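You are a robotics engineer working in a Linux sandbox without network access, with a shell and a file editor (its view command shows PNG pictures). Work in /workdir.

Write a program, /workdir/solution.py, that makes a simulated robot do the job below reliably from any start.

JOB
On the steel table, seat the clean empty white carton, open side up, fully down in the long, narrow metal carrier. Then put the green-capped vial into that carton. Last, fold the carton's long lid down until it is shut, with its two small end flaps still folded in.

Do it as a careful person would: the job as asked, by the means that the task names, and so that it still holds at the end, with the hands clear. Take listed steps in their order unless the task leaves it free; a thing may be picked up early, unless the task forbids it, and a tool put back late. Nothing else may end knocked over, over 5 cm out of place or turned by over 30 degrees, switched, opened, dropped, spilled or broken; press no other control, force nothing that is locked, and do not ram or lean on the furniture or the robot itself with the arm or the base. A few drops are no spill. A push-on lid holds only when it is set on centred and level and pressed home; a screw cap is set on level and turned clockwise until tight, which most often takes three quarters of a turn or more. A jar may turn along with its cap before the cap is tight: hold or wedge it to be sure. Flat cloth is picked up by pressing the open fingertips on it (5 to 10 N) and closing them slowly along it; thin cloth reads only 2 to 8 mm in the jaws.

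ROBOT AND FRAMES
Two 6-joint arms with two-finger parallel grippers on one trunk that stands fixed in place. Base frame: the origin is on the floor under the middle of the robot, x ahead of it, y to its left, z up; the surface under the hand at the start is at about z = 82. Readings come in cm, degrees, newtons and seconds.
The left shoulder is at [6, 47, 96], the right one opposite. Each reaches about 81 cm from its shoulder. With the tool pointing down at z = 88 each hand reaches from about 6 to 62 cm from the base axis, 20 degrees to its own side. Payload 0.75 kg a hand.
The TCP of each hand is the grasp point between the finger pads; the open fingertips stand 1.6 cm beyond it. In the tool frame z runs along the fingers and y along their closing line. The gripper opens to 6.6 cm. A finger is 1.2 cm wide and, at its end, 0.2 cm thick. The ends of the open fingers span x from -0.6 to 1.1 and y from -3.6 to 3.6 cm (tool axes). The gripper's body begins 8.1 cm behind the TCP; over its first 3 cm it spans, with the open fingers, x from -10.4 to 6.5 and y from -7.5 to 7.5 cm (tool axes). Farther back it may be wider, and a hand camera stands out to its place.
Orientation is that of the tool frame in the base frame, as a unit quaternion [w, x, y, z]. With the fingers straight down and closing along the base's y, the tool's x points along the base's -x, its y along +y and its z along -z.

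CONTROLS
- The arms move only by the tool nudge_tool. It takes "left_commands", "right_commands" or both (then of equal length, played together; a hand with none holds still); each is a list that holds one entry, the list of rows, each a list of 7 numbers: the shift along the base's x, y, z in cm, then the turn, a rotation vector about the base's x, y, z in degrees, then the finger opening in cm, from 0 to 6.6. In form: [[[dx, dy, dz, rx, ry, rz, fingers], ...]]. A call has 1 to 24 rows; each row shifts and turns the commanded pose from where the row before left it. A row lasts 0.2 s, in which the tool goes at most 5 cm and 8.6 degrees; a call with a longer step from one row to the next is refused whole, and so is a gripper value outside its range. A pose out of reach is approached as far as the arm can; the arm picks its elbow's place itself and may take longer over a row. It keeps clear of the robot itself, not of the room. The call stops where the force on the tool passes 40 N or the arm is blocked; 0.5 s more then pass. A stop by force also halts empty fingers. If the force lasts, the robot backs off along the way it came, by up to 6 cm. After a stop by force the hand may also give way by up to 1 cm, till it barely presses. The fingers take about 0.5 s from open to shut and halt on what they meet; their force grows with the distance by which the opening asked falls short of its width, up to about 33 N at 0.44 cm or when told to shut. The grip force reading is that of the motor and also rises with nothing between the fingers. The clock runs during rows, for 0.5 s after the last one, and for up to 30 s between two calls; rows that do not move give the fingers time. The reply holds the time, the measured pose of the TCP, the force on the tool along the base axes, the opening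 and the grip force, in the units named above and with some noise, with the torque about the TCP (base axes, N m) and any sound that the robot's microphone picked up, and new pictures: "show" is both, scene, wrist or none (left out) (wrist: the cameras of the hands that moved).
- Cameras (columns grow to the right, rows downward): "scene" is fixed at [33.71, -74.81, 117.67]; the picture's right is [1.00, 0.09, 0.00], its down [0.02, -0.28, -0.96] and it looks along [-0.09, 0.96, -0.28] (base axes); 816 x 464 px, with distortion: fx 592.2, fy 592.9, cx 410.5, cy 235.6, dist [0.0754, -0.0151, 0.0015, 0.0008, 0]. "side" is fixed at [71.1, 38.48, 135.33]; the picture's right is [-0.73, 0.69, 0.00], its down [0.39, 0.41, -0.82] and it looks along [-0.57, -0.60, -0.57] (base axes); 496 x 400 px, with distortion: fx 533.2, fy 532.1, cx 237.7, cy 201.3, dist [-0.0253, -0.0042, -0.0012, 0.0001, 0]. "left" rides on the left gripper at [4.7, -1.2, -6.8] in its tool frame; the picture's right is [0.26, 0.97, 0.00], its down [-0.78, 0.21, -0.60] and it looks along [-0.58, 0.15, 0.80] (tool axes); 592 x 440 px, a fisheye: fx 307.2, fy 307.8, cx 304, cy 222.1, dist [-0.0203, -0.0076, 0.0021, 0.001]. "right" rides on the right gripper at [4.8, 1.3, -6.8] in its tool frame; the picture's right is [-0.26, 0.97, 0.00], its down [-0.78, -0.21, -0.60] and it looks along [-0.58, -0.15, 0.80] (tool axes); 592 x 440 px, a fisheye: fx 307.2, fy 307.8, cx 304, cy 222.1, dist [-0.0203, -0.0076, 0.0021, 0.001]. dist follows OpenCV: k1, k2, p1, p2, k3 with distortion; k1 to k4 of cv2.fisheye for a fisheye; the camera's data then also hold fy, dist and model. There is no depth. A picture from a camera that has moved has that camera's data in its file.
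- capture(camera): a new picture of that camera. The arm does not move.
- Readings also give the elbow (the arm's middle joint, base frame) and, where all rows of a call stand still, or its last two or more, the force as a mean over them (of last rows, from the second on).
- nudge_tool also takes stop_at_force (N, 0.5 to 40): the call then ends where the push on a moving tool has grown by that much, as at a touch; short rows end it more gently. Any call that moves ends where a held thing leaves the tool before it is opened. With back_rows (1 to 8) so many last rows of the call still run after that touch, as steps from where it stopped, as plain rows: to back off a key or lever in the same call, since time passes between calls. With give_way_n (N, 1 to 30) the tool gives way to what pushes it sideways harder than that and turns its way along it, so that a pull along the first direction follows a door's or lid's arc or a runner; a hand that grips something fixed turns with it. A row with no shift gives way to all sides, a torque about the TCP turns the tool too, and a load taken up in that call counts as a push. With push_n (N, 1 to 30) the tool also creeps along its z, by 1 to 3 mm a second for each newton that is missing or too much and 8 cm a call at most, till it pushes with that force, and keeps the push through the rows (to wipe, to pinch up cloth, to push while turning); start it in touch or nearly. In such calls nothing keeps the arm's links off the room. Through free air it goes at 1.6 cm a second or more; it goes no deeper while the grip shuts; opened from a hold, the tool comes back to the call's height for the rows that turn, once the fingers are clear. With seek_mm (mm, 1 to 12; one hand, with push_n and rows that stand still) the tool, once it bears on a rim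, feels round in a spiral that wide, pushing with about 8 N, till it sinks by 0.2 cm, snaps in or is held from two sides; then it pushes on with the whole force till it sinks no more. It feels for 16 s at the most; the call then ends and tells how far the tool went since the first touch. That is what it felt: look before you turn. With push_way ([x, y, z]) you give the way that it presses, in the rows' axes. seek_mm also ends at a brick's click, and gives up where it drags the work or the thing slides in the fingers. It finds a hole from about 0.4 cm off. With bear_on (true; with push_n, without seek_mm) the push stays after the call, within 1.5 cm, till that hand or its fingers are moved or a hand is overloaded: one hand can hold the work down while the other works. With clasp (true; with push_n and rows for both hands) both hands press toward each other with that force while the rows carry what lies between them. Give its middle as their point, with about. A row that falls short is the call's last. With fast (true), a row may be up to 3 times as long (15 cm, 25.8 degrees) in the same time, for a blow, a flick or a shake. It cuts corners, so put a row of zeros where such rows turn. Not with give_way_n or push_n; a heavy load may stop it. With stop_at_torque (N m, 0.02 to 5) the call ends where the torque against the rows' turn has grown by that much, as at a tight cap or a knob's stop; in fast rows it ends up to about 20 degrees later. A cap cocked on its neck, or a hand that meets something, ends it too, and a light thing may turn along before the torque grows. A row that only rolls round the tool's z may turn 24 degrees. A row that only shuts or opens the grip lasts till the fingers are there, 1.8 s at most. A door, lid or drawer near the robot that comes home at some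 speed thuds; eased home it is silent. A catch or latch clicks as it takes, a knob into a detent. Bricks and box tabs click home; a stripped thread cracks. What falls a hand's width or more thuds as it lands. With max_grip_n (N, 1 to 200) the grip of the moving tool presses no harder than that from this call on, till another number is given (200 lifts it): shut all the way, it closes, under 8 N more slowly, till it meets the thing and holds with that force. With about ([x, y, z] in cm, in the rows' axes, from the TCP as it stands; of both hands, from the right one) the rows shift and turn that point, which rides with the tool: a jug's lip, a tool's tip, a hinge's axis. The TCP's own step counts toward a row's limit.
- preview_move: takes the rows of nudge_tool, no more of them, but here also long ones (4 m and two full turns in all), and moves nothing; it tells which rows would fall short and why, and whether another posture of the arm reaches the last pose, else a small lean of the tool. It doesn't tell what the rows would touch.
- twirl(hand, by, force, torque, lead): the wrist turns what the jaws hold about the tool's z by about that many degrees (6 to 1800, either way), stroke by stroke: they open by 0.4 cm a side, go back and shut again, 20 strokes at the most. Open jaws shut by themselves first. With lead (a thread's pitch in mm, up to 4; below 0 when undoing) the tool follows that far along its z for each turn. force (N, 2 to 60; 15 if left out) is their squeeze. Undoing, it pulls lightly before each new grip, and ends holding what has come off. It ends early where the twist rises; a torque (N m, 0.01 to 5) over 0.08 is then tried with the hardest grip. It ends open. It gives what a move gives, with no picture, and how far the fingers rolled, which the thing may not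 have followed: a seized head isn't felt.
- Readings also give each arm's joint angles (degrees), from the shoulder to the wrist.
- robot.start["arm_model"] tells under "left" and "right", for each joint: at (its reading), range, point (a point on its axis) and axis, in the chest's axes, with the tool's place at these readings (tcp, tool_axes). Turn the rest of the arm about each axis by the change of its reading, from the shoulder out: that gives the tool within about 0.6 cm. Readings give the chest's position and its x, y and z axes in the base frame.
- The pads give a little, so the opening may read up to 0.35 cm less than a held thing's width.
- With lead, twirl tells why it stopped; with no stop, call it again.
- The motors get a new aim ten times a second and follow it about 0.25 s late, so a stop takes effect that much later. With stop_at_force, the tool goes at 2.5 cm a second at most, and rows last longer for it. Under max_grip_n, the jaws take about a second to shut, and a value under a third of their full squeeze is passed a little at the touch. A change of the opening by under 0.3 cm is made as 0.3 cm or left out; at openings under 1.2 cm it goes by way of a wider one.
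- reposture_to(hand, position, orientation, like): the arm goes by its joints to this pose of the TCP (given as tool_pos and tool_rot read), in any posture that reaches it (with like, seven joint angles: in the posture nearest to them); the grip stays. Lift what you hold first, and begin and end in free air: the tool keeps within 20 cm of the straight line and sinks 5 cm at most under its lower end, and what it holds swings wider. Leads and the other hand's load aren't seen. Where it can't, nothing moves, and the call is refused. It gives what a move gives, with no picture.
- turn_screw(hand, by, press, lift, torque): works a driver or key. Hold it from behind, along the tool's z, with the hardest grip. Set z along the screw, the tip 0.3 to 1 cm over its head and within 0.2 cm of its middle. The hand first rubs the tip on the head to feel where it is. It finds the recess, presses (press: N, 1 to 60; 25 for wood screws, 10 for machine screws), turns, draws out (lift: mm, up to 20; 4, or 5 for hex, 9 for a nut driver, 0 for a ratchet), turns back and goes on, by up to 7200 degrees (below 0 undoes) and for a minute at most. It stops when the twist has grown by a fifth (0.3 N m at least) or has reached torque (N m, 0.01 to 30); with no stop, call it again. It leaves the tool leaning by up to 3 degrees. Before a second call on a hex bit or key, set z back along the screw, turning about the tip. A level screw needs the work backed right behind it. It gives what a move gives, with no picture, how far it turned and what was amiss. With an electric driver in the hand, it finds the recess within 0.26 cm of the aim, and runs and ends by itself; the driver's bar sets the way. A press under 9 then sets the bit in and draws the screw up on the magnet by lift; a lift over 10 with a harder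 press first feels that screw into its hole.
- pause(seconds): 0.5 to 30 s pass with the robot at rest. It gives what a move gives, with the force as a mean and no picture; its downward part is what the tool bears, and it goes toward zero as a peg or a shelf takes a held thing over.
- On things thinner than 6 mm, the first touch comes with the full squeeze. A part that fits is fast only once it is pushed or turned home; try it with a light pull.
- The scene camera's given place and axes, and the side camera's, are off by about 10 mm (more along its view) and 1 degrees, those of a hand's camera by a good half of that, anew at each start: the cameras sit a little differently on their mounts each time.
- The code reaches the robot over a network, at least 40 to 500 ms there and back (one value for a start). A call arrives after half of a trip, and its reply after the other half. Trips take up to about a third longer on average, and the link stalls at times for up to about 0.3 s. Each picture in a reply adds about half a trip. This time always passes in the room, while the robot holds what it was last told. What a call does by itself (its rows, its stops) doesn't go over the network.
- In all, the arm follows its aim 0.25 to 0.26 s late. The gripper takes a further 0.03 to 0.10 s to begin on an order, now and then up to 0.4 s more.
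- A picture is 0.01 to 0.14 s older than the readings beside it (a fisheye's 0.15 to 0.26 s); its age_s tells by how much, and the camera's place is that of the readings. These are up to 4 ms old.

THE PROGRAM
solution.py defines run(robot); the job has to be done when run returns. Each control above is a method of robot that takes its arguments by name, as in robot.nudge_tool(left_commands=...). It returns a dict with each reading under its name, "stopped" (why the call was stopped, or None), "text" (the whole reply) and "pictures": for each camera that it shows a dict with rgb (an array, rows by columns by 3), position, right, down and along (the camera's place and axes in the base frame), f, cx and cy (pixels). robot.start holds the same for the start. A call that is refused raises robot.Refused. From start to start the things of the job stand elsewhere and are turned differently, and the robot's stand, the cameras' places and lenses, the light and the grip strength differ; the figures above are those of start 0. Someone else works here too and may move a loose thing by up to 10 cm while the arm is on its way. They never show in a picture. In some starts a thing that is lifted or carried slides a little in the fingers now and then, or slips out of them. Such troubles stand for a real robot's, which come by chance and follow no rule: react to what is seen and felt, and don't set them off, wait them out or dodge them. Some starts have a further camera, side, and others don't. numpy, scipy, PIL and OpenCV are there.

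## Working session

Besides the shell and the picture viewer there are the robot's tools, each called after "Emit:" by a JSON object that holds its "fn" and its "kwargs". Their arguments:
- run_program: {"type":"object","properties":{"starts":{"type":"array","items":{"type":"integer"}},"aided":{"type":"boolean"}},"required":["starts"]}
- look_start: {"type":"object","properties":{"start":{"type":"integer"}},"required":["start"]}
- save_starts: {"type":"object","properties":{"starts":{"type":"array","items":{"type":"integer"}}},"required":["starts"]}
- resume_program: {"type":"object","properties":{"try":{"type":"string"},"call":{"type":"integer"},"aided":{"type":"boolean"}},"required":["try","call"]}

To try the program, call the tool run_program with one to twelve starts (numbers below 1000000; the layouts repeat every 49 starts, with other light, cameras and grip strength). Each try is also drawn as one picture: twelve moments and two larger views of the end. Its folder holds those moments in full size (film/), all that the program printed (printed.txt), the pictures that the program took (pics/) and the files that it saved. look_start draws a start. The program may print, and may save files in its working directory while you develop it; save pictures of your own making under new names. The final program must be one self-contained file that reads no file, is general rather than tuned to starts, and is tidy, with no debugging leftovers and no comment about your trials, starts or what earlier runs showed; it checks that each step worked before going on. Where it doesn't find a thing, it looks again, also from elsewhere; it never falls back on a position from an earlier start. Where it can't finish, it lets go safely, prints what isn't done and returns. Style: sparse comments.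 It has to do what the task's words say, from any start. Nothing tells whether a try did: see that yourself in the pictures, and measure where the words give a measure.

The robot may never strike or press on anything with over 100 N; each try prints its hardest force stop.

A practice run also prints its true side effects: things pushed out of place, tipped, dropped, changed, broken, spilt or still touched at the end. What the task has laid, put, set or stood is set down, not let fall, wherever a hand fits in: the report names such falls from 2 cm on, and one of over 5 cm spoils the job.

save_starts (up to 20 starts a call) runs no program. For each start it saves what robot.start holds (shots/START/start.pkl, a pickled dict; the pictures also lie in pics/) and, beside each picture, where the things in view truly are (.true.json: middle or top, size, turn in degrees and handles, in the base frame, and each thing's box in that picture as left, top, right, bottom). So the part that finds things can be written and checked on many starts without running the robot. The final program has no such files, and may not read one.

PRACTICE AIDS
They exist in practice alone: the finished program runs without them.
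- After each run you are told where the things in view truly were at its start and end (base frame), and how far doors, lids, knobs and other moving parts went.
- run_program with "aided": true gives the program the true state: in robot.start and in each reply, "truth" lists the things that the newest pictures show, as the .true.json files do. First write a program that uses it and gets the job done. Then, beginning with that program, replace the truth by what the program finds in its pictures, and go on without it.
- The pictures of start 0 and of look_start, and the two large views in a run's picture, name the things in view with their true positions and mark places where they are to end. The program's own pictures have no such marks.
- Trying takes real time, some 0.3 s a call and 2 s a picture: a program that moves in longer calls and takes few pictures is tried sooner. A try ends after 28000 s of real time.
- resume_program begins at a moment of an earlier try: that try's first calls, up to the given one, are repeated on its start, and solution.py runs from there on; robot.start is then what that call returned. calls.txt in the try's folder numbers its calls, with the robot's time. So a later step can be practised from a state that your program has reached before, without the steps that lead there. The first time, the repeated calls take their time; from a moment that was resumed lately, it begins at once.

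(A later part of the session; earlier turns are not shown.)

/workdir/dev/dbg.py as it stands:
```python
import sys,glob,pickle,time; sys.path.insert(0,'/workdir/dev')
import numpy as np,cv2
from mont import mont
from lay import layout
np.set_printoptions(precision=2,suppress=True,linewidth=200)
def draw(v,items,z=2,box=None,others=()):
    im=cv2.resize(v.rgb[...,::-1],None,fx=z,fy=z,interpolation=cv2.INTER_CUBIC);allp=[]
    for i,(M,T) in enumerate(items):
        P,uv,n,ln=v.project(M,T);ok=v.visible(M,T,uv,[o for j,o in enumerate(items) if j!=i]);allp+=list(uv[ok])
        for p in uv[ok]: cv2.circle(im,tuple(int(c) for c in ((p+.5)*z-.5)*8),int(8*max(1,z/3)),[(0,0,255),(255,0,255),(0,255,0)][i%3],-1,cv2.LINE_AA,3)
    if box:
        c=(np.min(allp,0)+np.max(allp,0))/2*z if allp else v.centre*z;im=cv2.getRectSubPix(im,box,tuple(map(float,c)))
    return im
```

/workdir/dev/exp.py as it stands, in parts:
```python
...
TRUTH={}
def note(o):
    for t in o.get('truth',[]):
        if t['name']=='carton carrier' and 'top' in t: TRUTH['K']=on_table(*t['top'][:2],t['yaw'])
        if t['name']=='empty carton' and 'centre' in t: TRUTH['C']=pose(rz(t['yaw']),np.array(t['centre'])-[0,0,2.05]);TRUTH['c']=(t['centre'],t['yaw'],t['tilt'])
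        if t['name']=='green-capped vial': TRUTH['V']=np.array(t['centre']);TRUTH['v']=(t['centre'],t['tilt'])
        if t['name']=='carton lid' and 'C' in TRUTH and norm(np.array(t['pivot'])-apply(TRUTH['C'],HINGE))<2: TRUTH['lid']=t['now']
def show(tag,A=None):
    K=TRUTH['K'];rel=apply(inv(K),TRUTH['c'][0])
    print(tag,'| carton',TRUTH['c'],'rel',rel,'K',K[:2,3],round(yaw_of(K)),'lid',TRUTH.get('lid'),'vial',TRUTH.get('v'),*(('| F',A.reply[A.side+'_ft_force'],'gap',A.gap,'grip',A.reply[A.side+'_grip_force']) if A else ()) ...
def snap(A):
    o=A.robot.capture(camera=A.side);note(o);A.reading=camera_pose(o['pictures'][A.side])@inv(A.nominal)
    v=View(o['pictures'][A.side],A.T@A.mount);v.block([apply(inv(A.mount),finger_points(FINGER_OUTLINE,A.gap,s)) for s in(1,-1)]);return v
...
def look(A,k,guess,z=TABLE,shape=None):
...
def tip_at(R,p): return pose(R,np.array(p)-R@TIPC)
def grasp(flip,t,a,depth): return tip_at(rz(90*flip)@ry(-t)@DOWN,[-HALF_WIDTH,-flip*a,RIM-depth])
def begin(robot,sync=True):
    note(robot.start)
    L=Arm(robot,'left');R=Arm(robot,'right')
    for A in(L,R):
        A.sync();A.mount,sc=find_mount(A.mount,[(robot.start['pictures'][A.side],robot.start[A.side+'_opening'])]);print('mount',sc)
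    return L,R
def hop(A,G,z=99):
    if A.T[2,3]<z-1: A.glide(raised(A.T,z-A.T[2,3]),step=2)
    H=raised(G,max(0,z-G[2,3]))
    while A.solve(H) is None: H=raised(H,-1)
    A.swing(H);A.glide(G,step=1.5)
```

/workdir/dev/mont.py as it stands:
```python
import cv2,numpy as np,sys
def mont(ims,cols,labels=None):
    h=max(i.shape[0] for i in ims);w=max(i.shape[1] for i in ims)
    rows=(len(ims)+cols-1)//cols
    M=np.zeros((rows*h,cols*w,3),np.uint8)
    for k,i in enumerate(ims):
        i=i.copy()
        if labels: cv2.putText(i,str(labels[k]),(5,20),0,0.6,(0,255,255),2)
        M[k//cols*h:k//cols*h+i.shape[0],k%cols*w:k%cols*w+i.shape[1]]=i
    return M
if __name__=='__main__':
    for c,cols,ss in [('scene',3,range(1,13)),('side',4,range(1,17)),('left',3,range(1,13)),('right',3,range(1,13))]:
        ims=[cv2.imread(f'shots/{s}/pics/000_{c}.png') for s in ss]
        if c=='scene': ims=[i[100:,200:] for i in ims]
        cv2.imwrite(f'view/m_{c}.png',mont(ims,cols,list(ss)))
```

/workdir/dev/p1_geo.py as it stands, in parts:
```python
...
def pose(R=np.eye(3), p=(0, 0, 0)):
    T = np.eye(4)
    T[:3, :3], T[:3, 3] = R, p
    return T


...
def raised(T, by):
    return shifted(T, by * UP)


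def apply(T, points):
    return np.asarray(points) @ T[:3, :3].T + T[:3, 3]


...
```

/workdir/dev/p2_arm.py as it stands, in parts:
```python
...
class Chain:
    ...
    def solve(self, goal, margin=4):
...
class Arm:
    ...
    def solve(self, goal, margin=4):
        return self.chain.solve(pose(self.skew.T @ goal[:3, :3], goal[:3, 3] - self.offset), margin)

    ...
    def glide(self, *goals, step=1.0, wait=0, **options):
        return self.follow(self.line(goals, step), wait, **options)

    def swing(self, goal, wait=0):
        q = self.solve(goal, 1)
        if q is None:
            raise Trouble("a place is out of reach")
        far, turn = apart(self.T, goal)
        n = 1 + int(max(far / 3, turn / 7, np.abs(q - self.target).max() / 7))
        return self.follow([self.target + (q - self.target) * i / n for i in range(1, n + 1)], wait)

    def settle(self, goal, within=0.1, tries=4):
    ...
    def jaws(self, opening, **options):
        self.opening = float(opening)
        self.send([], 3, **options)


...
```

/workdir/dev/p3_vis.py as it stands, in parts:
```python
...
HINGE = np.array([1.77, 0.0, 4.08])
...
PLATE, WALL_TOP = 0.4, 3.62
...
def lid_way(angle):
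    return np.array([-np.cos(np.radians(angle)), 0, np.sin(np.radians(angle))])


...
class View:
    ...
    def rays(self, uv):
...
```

View /workdir/view/a.png

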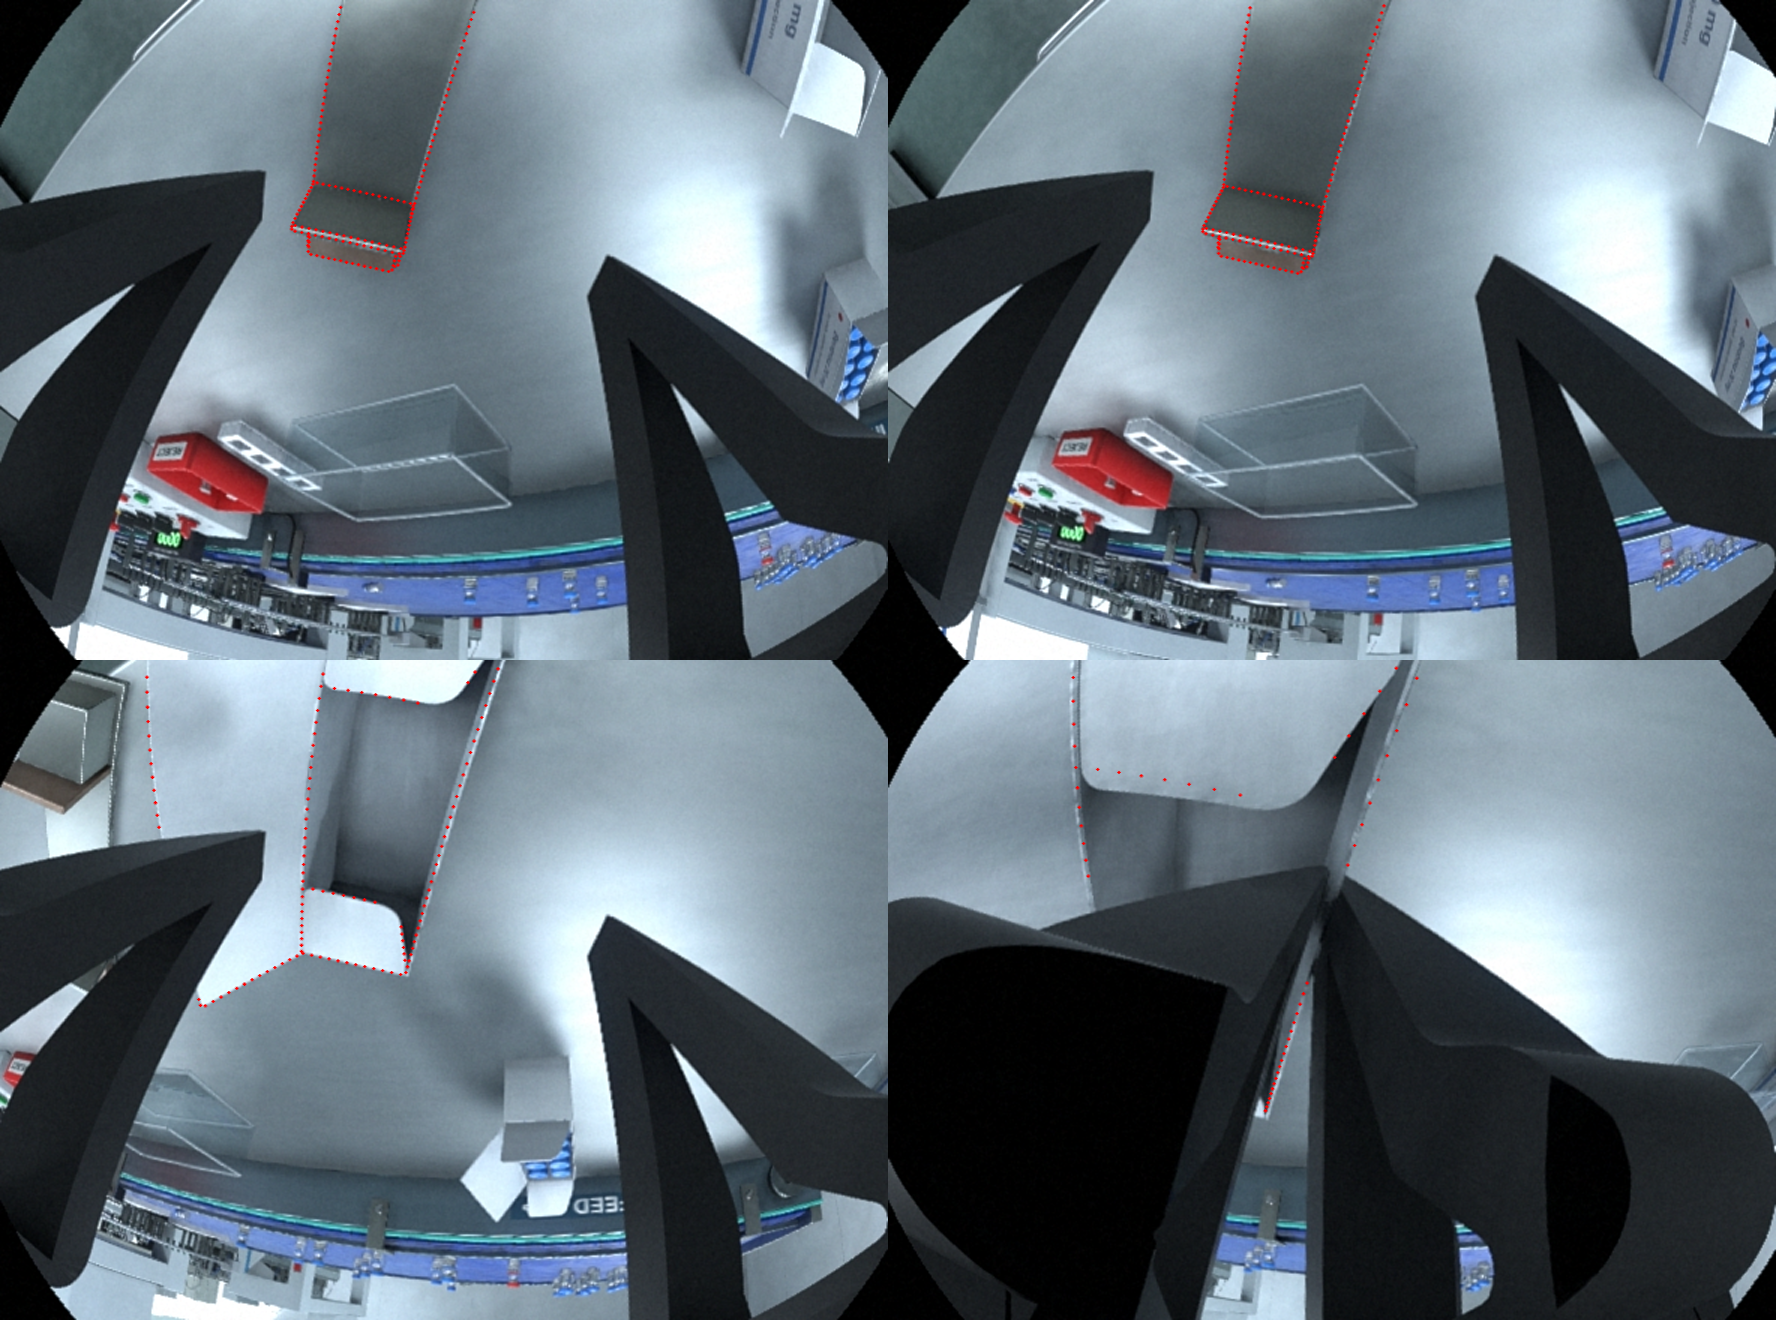

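```bash
cd /workdir; cat >> dev/exp.py <<'E'
def eye(R,c,x0,height=10.8):
    p=np.array(c)-R[:,0]*x0
    return pose(R,p-R[:,2]*(TABLE+height-p[2])/-R[2,2])
def green(v):
    f=v.features;g=f[...,0];c=f[...,2]/.7
    m=((c>.16*g+3)&(v.room>1)).astype(np.uint8)
    n,lab,st,cen=cv2.connectedComponentsWithStats(m)
    out=[]
    for i in range(1,n):
        if st[i,4]<12: continue
        r=v.rays(cen[i]);d=(TABLE+3.6-v.T[2,3])/r[2];p=v.T[:3,3]+d*r
        area=st[i,4]*(d/v.f[0])**2;exp=np.pi*.75**2*abs(r[2])+1.5*.4*np.hypot(*r[:2])
        out.append((p,area/exp))
    return out
def see_vial(A,guess):
    c=min(green(snap(A)),key=lambda c:norm(c[0][:2]-guess[:2]));print('vial',c);return c[0]
def save(L,R,robot,**k):
    pickle.dump((robot.start['arm_model'],[{n:v for n,v in A.__dict__.items() if n!='robot'} for A in(L,R)],TRUTH,k),open('/workdir/dev/state.pkl','wb'))
def load(robot,f='/workdir/dev/state.pkl'):
    m,ds,t,k=pickle.load(open(f,'rb'));TRUTH.update(t);out=[]
    for d in ds:
        A=Arm.__new__(Arm);A.__dict__.update(d);A.robot=robot;out.append(A)
    return (*out,k)
E
cat > solution.py <<'E'
import sys; sys.path.insert(0,'/workdir/dev')
from exp import *
def run(robot):
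    L,R=begin(robot);R.swing(pose(DOWN,[28,-36,106]))
    C,K=TRUTH['C'],TRUTH['K'];A=L
    def ease(G):
        q=A.solve(G);return -999 if q is None else min(q[2],55)-max(0,abs(q[5])-150)
    opts=[(min(ease(raised(X@grasp(f,t,.8,1.5),h)) for X in(C,K@pose(rz(e))) for h in(0,8))-.2*abs(t),f,t,e) for f in(1,-1) for t in range(0,41,5) for e in(0,180)]
    _,flip,t,e=max(opts);g=grasp(flip,t,.8-t/45,1.5)
    seat=pose(rz(e),[0,0,PLATE])
    hop(A,eye((K@seat@g)[:3,:3],K[:3,3],-5));K=look(A,'K',K)
    keep=A.skew.copy(),A.offset.copy()
    hop(A,eye((C@g)[:3,:3],C[:3,3],-2));C=look(A,'C',C)
    A.opening=2.2;A.glide(raised(C@g,3.2),wait=2);A.settle(raised(C@g,3.2),.15,2);snap(A);A.glide(C@g,step=.6);snap(A)
    g=inv(C)@A.T
    A.jaws(0);snap(A)
    A.glide(raised(C@g,6));v=snap(A)
    A.skew,A.offset=keep
    low=-flip
    def at(s,h,a): return K@seat@pose(rx(-low*a),[0,low*s,h])@g
    hop(A,at(-.6,5,7),93);A.glide(at(-.6,3.22,7),step=.5);snap(A);show('in',A)
    A.glide(at(.55,3.22,7),step=.4);snap(A);show('slid',A)
    A.glide(at(.45,2,0),at(.35,0,0),step=.4);snap(A);show('down',A);print(A.T[:3,3]-at(.35,0,0)[:3,3])
    A.glide(at(.35,-.4,0),step=.4);print(A.T[:3,3]-at(.35,-.4,0)[:3,3])
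    A.jaws(1.6);A.glide(raised(A.T,6));A.opening=OPEN;A.glide(eye(A.T[:3,:3],K[:3,3],-5),wait=2);snap(A);show('away',A)
    A.swing(pose(DOWN,[28,36,106]))
    A=R;V=TRUTH['V']+[0,0,1.9];C=K@seat
    opts=[(min(ease(tip_at(C[:3,:3]@rz(y)@DOWN,C[:3,3]+[0,0,h])) for h in(3,10)),y) for y in(0,180)];y=max(opts)[1]
    Rp=C[:3,:3]@rz(y)@DOWN
    hop(A,eye(Rp,C[:3,3],-2));C=look(A,'C',C,TABLE+PLATE);Rp=C[:3,:3]@rz(y)@DOWN
    keep=A.skew.copy(),A.offset.copy()
    hop(A,tip_at(Rp,V+[0,0,5]));V=see_vial(A,V)
    A.opening=3.5;A.glide(tip_at(Rp,V+[0,0,1.5]),wait=2);V=see_vial(A,V)
    A.glide(tip_at(Rp,V+[0,0,-1.5]),step=.6);snap(A);h=A.T[2,3]-TABLE;A.jaws(0,max_grip_n=12);snap(A);show('gripped',A)
    A.glide(raised(A.T,9));snap(A);show('up',A)
    A.skew,A.offset=keep
    G=tip_at(Rp,C[:3,3]);G[2,3]=TABLE+PLATE+.15+h
    hop(A,raised(G,6),95);snap(A);A.glide(G,step=.6);snap(A);show('in',A);A.glide(raised(G,-.3),step=.4);snap(A);show('in',A)
    A.jaws(2.4);A.glide(raised(G,7));A.opening=OPEN;A.glide(eye(Rp,C[:3,3],-2),wait=2);C=look(A,'C',C,TABLE+PLATE);show('away',A)
    save(L,R,robot,C=C)
E
```

```text
(no output)
```

Emit:
{"fn": "run_program", "kwargs": {"starts": [3], "aided": true}}

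```text
start 3: the program ran to its end; ended at 93 s after 58 calls; force stops 0; side effects: none; picture: runs/013_start3/film.png
truly, at the start (base frame, cm): empty carton middle [37.2, 13.8, 84.0], turned -115.0 degrees; carton carrier top [37.2, -3.7, 82.4], turned -131.0 degrees; green-capped vial middle [39.4, -18.8, 83.7], turned -90.0 degrees; empty carton top [37.2, 13.8, 82.2], turned -115.0 degrees; carton lid middle [35.9, 11.0, 87.6], turned to 130.3 degrees (shut 0.0, open 165.0); front dust flap middle [33.1, 15.6, 86.1], turned to -0.0 degrees (shut 0.0, open 150.0); rear dust flap middle [41.3, 11.9, 86.1], turned to -0.0 degrees (shut 0.0, open 150.0); carton carrier middle [37.2, -3.7, 83.8], turned -131.0 degrees; front dust flap middle [55.0, 17.0, 87.3], turned to 112.0 degrees (shut 0.0, open 150.0); flip-off cap middle [39.4, -18.8, 85.6], turned -90.0 degrees; packed vial middle [57.0, 18.0, 84.1], turned 153.0 degrees; packed vial middle [57.2, 16.3, 84.1], turned -75.0 degrees; packed vial middle [59.1, 18.2, 84.1], turned 81.0 degrees; carton lid middle [61.6, 14.5, 87.7], turned to 125.0 degrees (shut 0.0, open 165.0); packed vial middle [59.3, 16.5, 84.1], turned -37.0 degrees; packed vial middle [61.3, 18.3, 84.1], turned 39.0 degrees
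truly, at the end (base frame, cm): empty carton middle [36.9, -3.8, 84.4], turned -131.0 degrees; carton carrier top [36.9, -3.4, 82.4], turned -131.0 degrees; green-capped vial middle [36.9, -4.0, 84.3], turned -89.0 degrees; empty carton top [36.9, -3.8, 82.6], turned -131.0 degrees; carton lid middle [34.8, -6.1, 88.0], turned to 131.1 degrees (shut 0.0, open 165.0); flip-off cap middle [36.9, -4.0, 86.2], turned -89.0 degrees; rear dust flap middle [40.2, -6.7, 86.5], turned to -0.0 degrees (shut 0.0, open 150.0); front dust flap middle [33.4, -0.9, 86.5], turned to -0.0 degrees (shut 0.0, open 150.0); carton carrier middle [36.9, -3.4, 83.8], turned -131.0 degrees; tool drawer middle [43.7, -16.8, 70.0], slid to 0.0 (shut 0.0, open 30.0); front dust flap middle [55.0, 17.0, 87.3], turned to 112.0 degrees (shut 0.0, open 150.0); transparent box middle [62.9, -18.0, 84.7], turned -88.0 degrees; packed vial middle [57.0, 18.0, 84.1], turned 153.0 degrees; carton lid middle [61.6, 14.5, 87.7], turned to 125.0 degrees (shut 0.0, open 165.0); packed vial middle [59.3, 16.5, 84.1], turned -37.0 degrees; packed vial middle [59.1, 18.2, 84.1], turned 81.0 degrees
truly, parts that move: carton lid turns from 0 (shut) to 165 (open) degrees: 130.3 at the start, 130.3 to 130.3 on the way, 130.3 at the end; front dust flap turns from 0 (shut) to 150 (open) degrees: -0 at the start, -0 to -0 on the way, -0 at the end; rear dust flap turns from 0 (shut) to 150 (open) degrees: -0 at the start, -0 to -0 on the way, -0 at the end; front dust flap turns from 0 (shut) to 150 (open) degrees: 112 at the start, 112 to 112 on the way, 112 at the end; carton lid turns from 0 (shut) to 165 (open) degrees: 125 at the start, 125 to 125 on the way, 125 at the end; tool drawer slides from 0 (shut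) to 300 (open) mm: 0 at the start, 0 to 0 on the way, 0 at the end; carton drawer slides from 0 (shut) to 300 (open) mm: 0 at the start, 0 to 0 on the way, 0 at the end; carton lid turns from 0 (shut) to 165 (open) degrees: 130.3 at the start, 130.3 to 131.1 on the way, 131.1 at the end
mount 0.941179057213022
mount 0.9519324136324335
look K 0.69 [36.49 -4.39 82.  ] -132.4 skew [1.1 0.1 0. ] dz -0.18
look C 0.83 [36.74 13.23 82.  ] -116.0 skew [2.1 0.1 0. ] dz -0.27
in | carton ([37.3, -4.1, 87.7], -130.0, 7) rel [0.24 0.34 5.7 ] K [37.2 -3.7] -131 lid 131.0 vial ([39.4, -18.8, 83.7], 0) | F [2.8, -4.6, 5.7] gap 0.04 grip 23.7
slid | carton ([36.3, -3.5, 87.6], -130.0, 7) rel [ 0.39 -0.45  5.6 ] K [36.9 -3.5] -131 lid 131.0 vial ([39.4, -18.8, 83.7], 0) | F [12.6, -20.5, -0.8] gap 0.04 grip 23.5
down | carton ([36.8, -3.7, 84.5], -130.0, 0) rel [0.29 0.12 2.5 ] K [36.9 -3.4] -130 lid 131.0 vial ([39.4, -18.8, 83.7], 0) | F [3.1, -5.4, 6.2] gap 0.04 grip 23.9
[0.04 0.06 0.08]
[ 0.17 -0.07  0.42]
away | carton ([36.9, -3.8, 84.4], -131.0, 0) rel [0.3  0.26 2.4 ] K [36.9 -3.4] -131 lid 131.1 vial ([39.4, -18.8, 83.7], 0) | F [10.4, -19.8, 0.9] gap 6.59 grip 0.0
look C 0.78 [37.56 -5.11 82.4 ] -133.7 skew [ 2.8 -1.5  0. ] dz -0.04
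vial (array([ 39.69, -19.74,  85.6 ]), np.float64(0.967710693138932))
vial (array([ 39.73, -19.68,  85.6 ]), np.float64(0.9350527628547264))
gripped | carton ([36.9, -3.8, 84.4], -131.0, 0) rel [0.3  0.26 2.4 ] K [36.9 -3.4] -131 lid 131.1 vial ([39.5, -18.9, 83.7], 0) | F [-1.5, -1.3, 4.5] gap 1.44 grip 9.5
up | carton ([36.9, -3.8, 84.4], -131.0, 0) rel [0.3  0.26 2.4 ] K [36.9 -3.4] -131 lid 131.1 vial ([39.4, -18.8, 92.6], 0) | F [-0.8, 0.7, -8.6] gap 1.44 grip 10.1
in | carton ([36.9, -3.8, 84.4], -131.0, 0) rel [0.3  0.26 2.4 ] K [36.9 -3.4] -131 lid 131.1 vial ([37.0, -4.1, 84.6], 1) | F [0.9, 2.4, 5.6] gap 1.44 grip 9.5
in | carton ([36.9, -3.8, 84.4], -131.0, 0) rel [0.3  0.26 2.4 ] K [36.9 -3.4] -131 lid 131.1 vial ([36.9, -4.0, 84.3], 1) | F [0.5, -1.8, 6.6] gap 1.44 grip 10.4
look C 0.85 [37.6 -4.9 82.4] -134.4 skew [ 3.6 -0.7 -0. ] dz 0.03
away | carton ([36.9, -3.8, 84.4], -131.0, 0) rel [0.3  0.26 2.4 ] K [36.9 -3.4] -131 lid 131.1 vial ([36.9, -4.0, 84.3], 0) | F [16.2, 20.3, 0.6] gap 6.59 grip 0.1
```

```bash
cd /workdir; cp dev/state.pkl dev/state3.pkl; tail -2 runs/013_start3/calls.txt; cat > solution.py <<'E'
import sys; sys.path.insert(0,'/workdir/dev')
from exp import *
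def run(robot):
    L,R,k=load(robot,'/workdir/dev/state3.pkl');C=k['C'];A=R;Rp=A.T[:3,:3]
    def at(a,r=3.0,off=0.):
        n=lid_way(a+90);p=HINGE+lid_way(a)*r+n*off
        nw=C[:3,:3]@n;tips=np.array([(.76,0,1.6),(-.2,0,1.6)])@Rp.T
        return pose(Rp,apply(C,p)-tips[np.argmin(tips@nw)])
    A.opening=3.0
    G=at(130,3.0,1.6);A.glide(raised(G,5),wait=2);A.glide(G);snap(A);show('start',A)
    last=130
    for a in(115,100,80,60,40,20,8,0):
        A.glide(*[at(b) for b in np.linspace(last,a,3)[1:]],step=.4);last=a;snap(A);note(robot.capture(camera='scene'));show(a,A)
        if a in(60,20):
            A.glide(at(a+25),step=.5,wait=3);snap(A);show('back',A)
    A.glide(at(0,off=-.4),step=.3);snap(A);show('press',A);print(A.reply['text'][-300:])
    A.glide(raised(A.T,3));snap(A);show('off',A)
    robot.pause(seconds=10);A.opening=OPEN;A.glide(eye(Rp,C[:3,3],-2),wait=2);snap(A);show('end',A)
E
```

```text
57 91.7 s nudge_tool
58 92.1 s capture
```

Emit:
{"fn": "resume_program", "kwargs": {"try": "013_start3", "call": 58, "aided": true}}

```text
start 3: the program ran to its end; ended at 144 s after 38 calls; force stops 0; side effects: none; picture: runs/014_start3/film.png
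truly, at the start (base frame, cm): empty carton middle [37.2, 13.8, 84.0], turned -115.0 degrees; carton carrier top [37.2, -3.7, 82.4], turned -131.0 degrees; green-capped vial middle [39.4, -18.8, 83.7], turned -90.0 degrees; empty carton top [37.2, 13.8, 82.2], turned -115.0 degrees; carton lid middle [35.9, 11.0, 87.6], turned to 130.3 degrees (shut 0.0, open 165.0); front dust flap middle [33.1, 15.6, 86.1], turned to -0.0 degrees (shut 0.0, open 150.0); rear dust flap middle [41.3, 11.9, 86.1], turned to -0.0 degrees (shut 0.0, open 150.0); carton carrier middle [37.2, -3.7, 83.8], turned -131.0 degrees; front dust flap middle [55.0, 17.0, 87.3], turned to 112.0 degrees (shut 0.0, open 150.0); flip-off cap middle [39.4, -18.8, 85.6], turned -90.0 degrees; packed vial middle [57.0, 18.0, 84.1], turned 153.0 degrees; packed vial middle [57.2, 16.3, 84.1], turned -75.0 degrees; packed vial middle [59.1, 18.2, 84.1], turned 81.0 degrees; carton lid middle [61.6, 14.5, 87.7], turned to 125.0 degrees (shut 0.0, open 165.0); packed vial middle [59.3, 16.5, 84.1], turned -37.0 degrees; packed vial middle [61.3, 18.3, 84.1], turned 39.0 degrees
truly, at the end (base frame, cm): empty carton middle [37.2, -3.4, 84.4], turned -130.0 degrees; carton carrier top [36.9, -3.4, 82.4], turned -130.0 degrees; green-capped vial middle [37.2, -3.6, 84.3], turned -89.0 degrees; empty carton top [37.2, -3.4, 82.6], turned -130.0 degrees; carton lid middle [37.2, -3.4, 86.6], turned to -0.0 degrees (shut 0.0, open 165.0); flip-off cap middle [37.2, -3.6, 86.2], turned -89.0 degrees; rear dust flap middle [40.6, -6.3, 86.5], turned to -0.0 degrees (shut 0.0, open 150.0); front dust flap middle [33.7, -0.5, 86.5], turned to -0.0 degrees (shut 0.0, open 150.0); carton carrier middle [36.9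, -3.4, 83.8], turned -130.0 degrees; tool drawer middle [43.7, -16.8, 70.0], slid to 0.0 (shut 0.0, open 30.0); front dust flap middle [55.0, 17.0, 87.3], turned to 112.0 degrees (shut 0.0, open 150.0); transparent box middle [62.9, -18.0, 84.7], turned -88.0 degrees; packed vial middle [57.2, 16.3, 84.1], turned -75.0 degrees; packed vial middle [57.0, 18.0, 84.1], turned 153.0 degrees; carton lid middle [61.6, 14.5, 87.7], turned to 125.0 degrees (shut 0.0, open 165.0); packed vial middle [59.3, 16.5, 84.1], turned -37.0 degrees
truly, parts that move: carton lid turns from 0 (shut) to 165 (open) degrees: 130.3 at the start, 130.3 to 130.3 on the way, 130.3 at the end; front dust flap turns from 0 (shut) to 150 (open) degrees: -0 at the start, -0 to -0 on the way, -0 at the end; rear dust flap turns from 0 (shut) to 150 (open) degrees: -0 at the start, -0 to -0 on the way, -0 at the end; front dust flap turns from 0 (shut) to 150 (open) degrees: 112 at the start, 112 to 112 on the way, 112 at the end; carton lid turns from 0 (shut) to 165 (open) degrees: 125 at the start, 125 to 125 on the way, 125 at the end; tool drawer slides from 0 (shut) to 300 (open) mm: 0 at the start, 0 to 0 on the way, 0 at the end; carton drawer slides from 0 (shut) to 300 (open) mm: 0 at the start, 0 to 0 on the way, 0 at the end; carton lid turns from 0 (shut) to 165 (open) degrees: 130.3 at the start, 130.3 to 131.1 on the way, 131.1 at the end
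2] gap 3.17 grip 0.0
115 | carton ([37.2, -3.5, 84.4], -130.0, 0) rel [-0.12  0.29  2.4 ] K [36.9 -3.4] -131 lid 112.1 vial ([37.2, -3.7, 84.3], 0) | F [-12.9, -17.0, -1.6] gap 3.17 grip 0.0
100 | carton ([37.2, -3.4, 84.4], -130.0, 0) rel [-0.2   0.23  2.4 ] K [36.9 -3.4] -131 lid 101.3 vial ([37.2, -3.7, 84.3], 0) | F [-12.9, -18.1, -1.5] gap 3.17 grip 0.0
80 | carton ([37.2, -3.4, 84.4], -130.0, 0) rel [-0.2   0.23  2.4 ] K [36.9 -3.4] -131 lid 84.6 vial ([37.2, -3.7, 84.3], 0) | F [-13.6, -19.1, -3.6] gap 3.17 grip 0.0
60 | carton ([37.2, -3.4, 84.4], -130.0, 0) rel [-0.2   0.23  2.4 ] K [36.9 -3.4] -131 lid 68.2 vial ([37.2, -3.7, 84.3], 0) | F [-15.2, -19.0, -3.7] gap 3.17 grip 0.1
back | carton ([37.2, -3.4, 84.4], -130.0, 0) rel [-0.2   0.23  2.4 ] K [36.9 -3.4] -131 lid 68.0 vial ([37.2, -3.7, 84.3], 0) | F [16.1, 20.5, 0.5] gap 3.17 grip 0.1
40 | carton ([37.2, -3.4, 84.4], -130.0, 0) rel [-0.2   0.23  2.4 ] K [36.9 -3.4] -131 lid 47.0 vial ([37.2, -3.7, 84.3], 0) | F [-15.5, -19.8, -2.4] gap 3.17 grip 0.0
20 | carton ([37.2, -3.4, 84.4], -130.0, 0) rel [-0.2   0.23  2.4 ] K [36.9 -3.4] -131 lid 25.0 vial ([37.3, -3.7, 84.3], 0) | F [-14.4, -19.4, -0.6] gap 3.17 grip 0.0
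back | carton ([37.2, -3.4, 84.4], -130.0, 0) rel [-0.2   0.23  2.4 ] K [36.9 -3.4] -131 lid 21.3 vial ([37.3, -3.7, 84.3], 0) | F [16.7, 21.6, -1.6] gap 3.17 grip 0.2
8 | carton ([37.2, -3.4, 84.4], -130.0, 0) rel [-0.2   0.23  2.4 ] K [36.9 -3.4] -131 lid 10.1 vial ([37.3, -3.7, 84.3], 0) | F [-14.8, -19.0, -1.0] gap 3.17 grip 0.0
0 | carton ([37.2, -3.5, 84.4], -130.0, 0) rel [-0.12  0.29  2.4 ] K [36.9 -3.4] -131 lid -0.0 vial ([37.2, -3.7, 84.3], 0) | F [-4.0, -6.0, 4.2] gap 3.17 grip 0.0
press | carton ([37.2, -3.4, 84.4], -130.0, 0) rel [-0.2   0.23  2.4 ] K [36.9 -3.4] -131 lid -0.0 vial ([37.2, -3.6, 84.3], 0) | F [4.9, 4.2, 13.0] gap 3.17 grip 1.0
3.17
right_grip_force: 1.0
right_joint angles: [53.1, 44.0, 0.0, 56.2, -0.4, 82.7, 6.6]
right_elbow: [21.1, -26.9, 113.4]
right joints allow a turn about the tool's z of: [160.0, -180.0]
chest position: [-0.01, -0.0, 96.0]
chest axes: [[1.0, 0.0, 0.0001], [0.0, 1.0, 0.0001], [-0.0001, -0.0001, 1.0]]
off | carton ([37.2, -3.4, 84.4], -130.0, 0) rel [-0.19  0.23  2.4 ] K [36.9 -3.4] -130 lid -0.0 vial ([37.2, -3.6, 84.3], 0) | F [-0.7, -1.5, -7.8] gap 3.17 grip 0.1
end | carton ([37.2, -3.4, 84.4], -130.0, 0) rel [-0.19  0.23  2.4 ] K [36.9 -3.4] -130 lid -0.0 vial ([37.2, -3.6, 84.3], 0) | F [17.0, 21.1, 1.1] gap 6.59 grip 0.1
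```

```bash
cd /workdir; head -2 runs/014_start3/printed.txt; ls runs/014_start3/pics | grep png | tr '\n' ' '; python3 -c "
import sys,glob;sys.path.insert(0,'dev')
from mont import *
f=sorted(glob.glob('runs/014_start3/pics/*right.png'))
ims=[cv2.imread(f[i]) for i in (1,2,4,7,-3,-1)]
cv2.imwrite('view/a.png',mont(ims,3))"
```

```text
start | carton ([36.9, -3.8, 84.4], -131.0, 0) rel [0.3  0.26 2.4 ] K [36.9 -3.4] -131 lid 131.1 vial ([36.9, -4.0, 84.3], 0) | F [2.3, 3.0, 6.2] gap 3.17 grip 0.0
115 | carton ([37.2, -3.5, 84.4], -130.0, 0) rel [-0.12  0.29  2.4 ] K [36.9 -3.4] -131 lid 112.1 vial ([37.2, -3.7, 84.3], 0) | F [-12.9, -17.0, -1.6] gap 3.17 grip 0.0
074_right.png 078_right.png 080_right.png 081_scene.png 083_right.png 084_scene.png 086_right.png 087_scene.png 089_right.png 090_scene.png 092_right.png 094_right.png 095_scene.png 097_right.png 098_scene.png 100_right.png 102_right.png 103_scene.png 105_right.png 106_scene.png 108_right.png 110_right.png 114_right.png 
```

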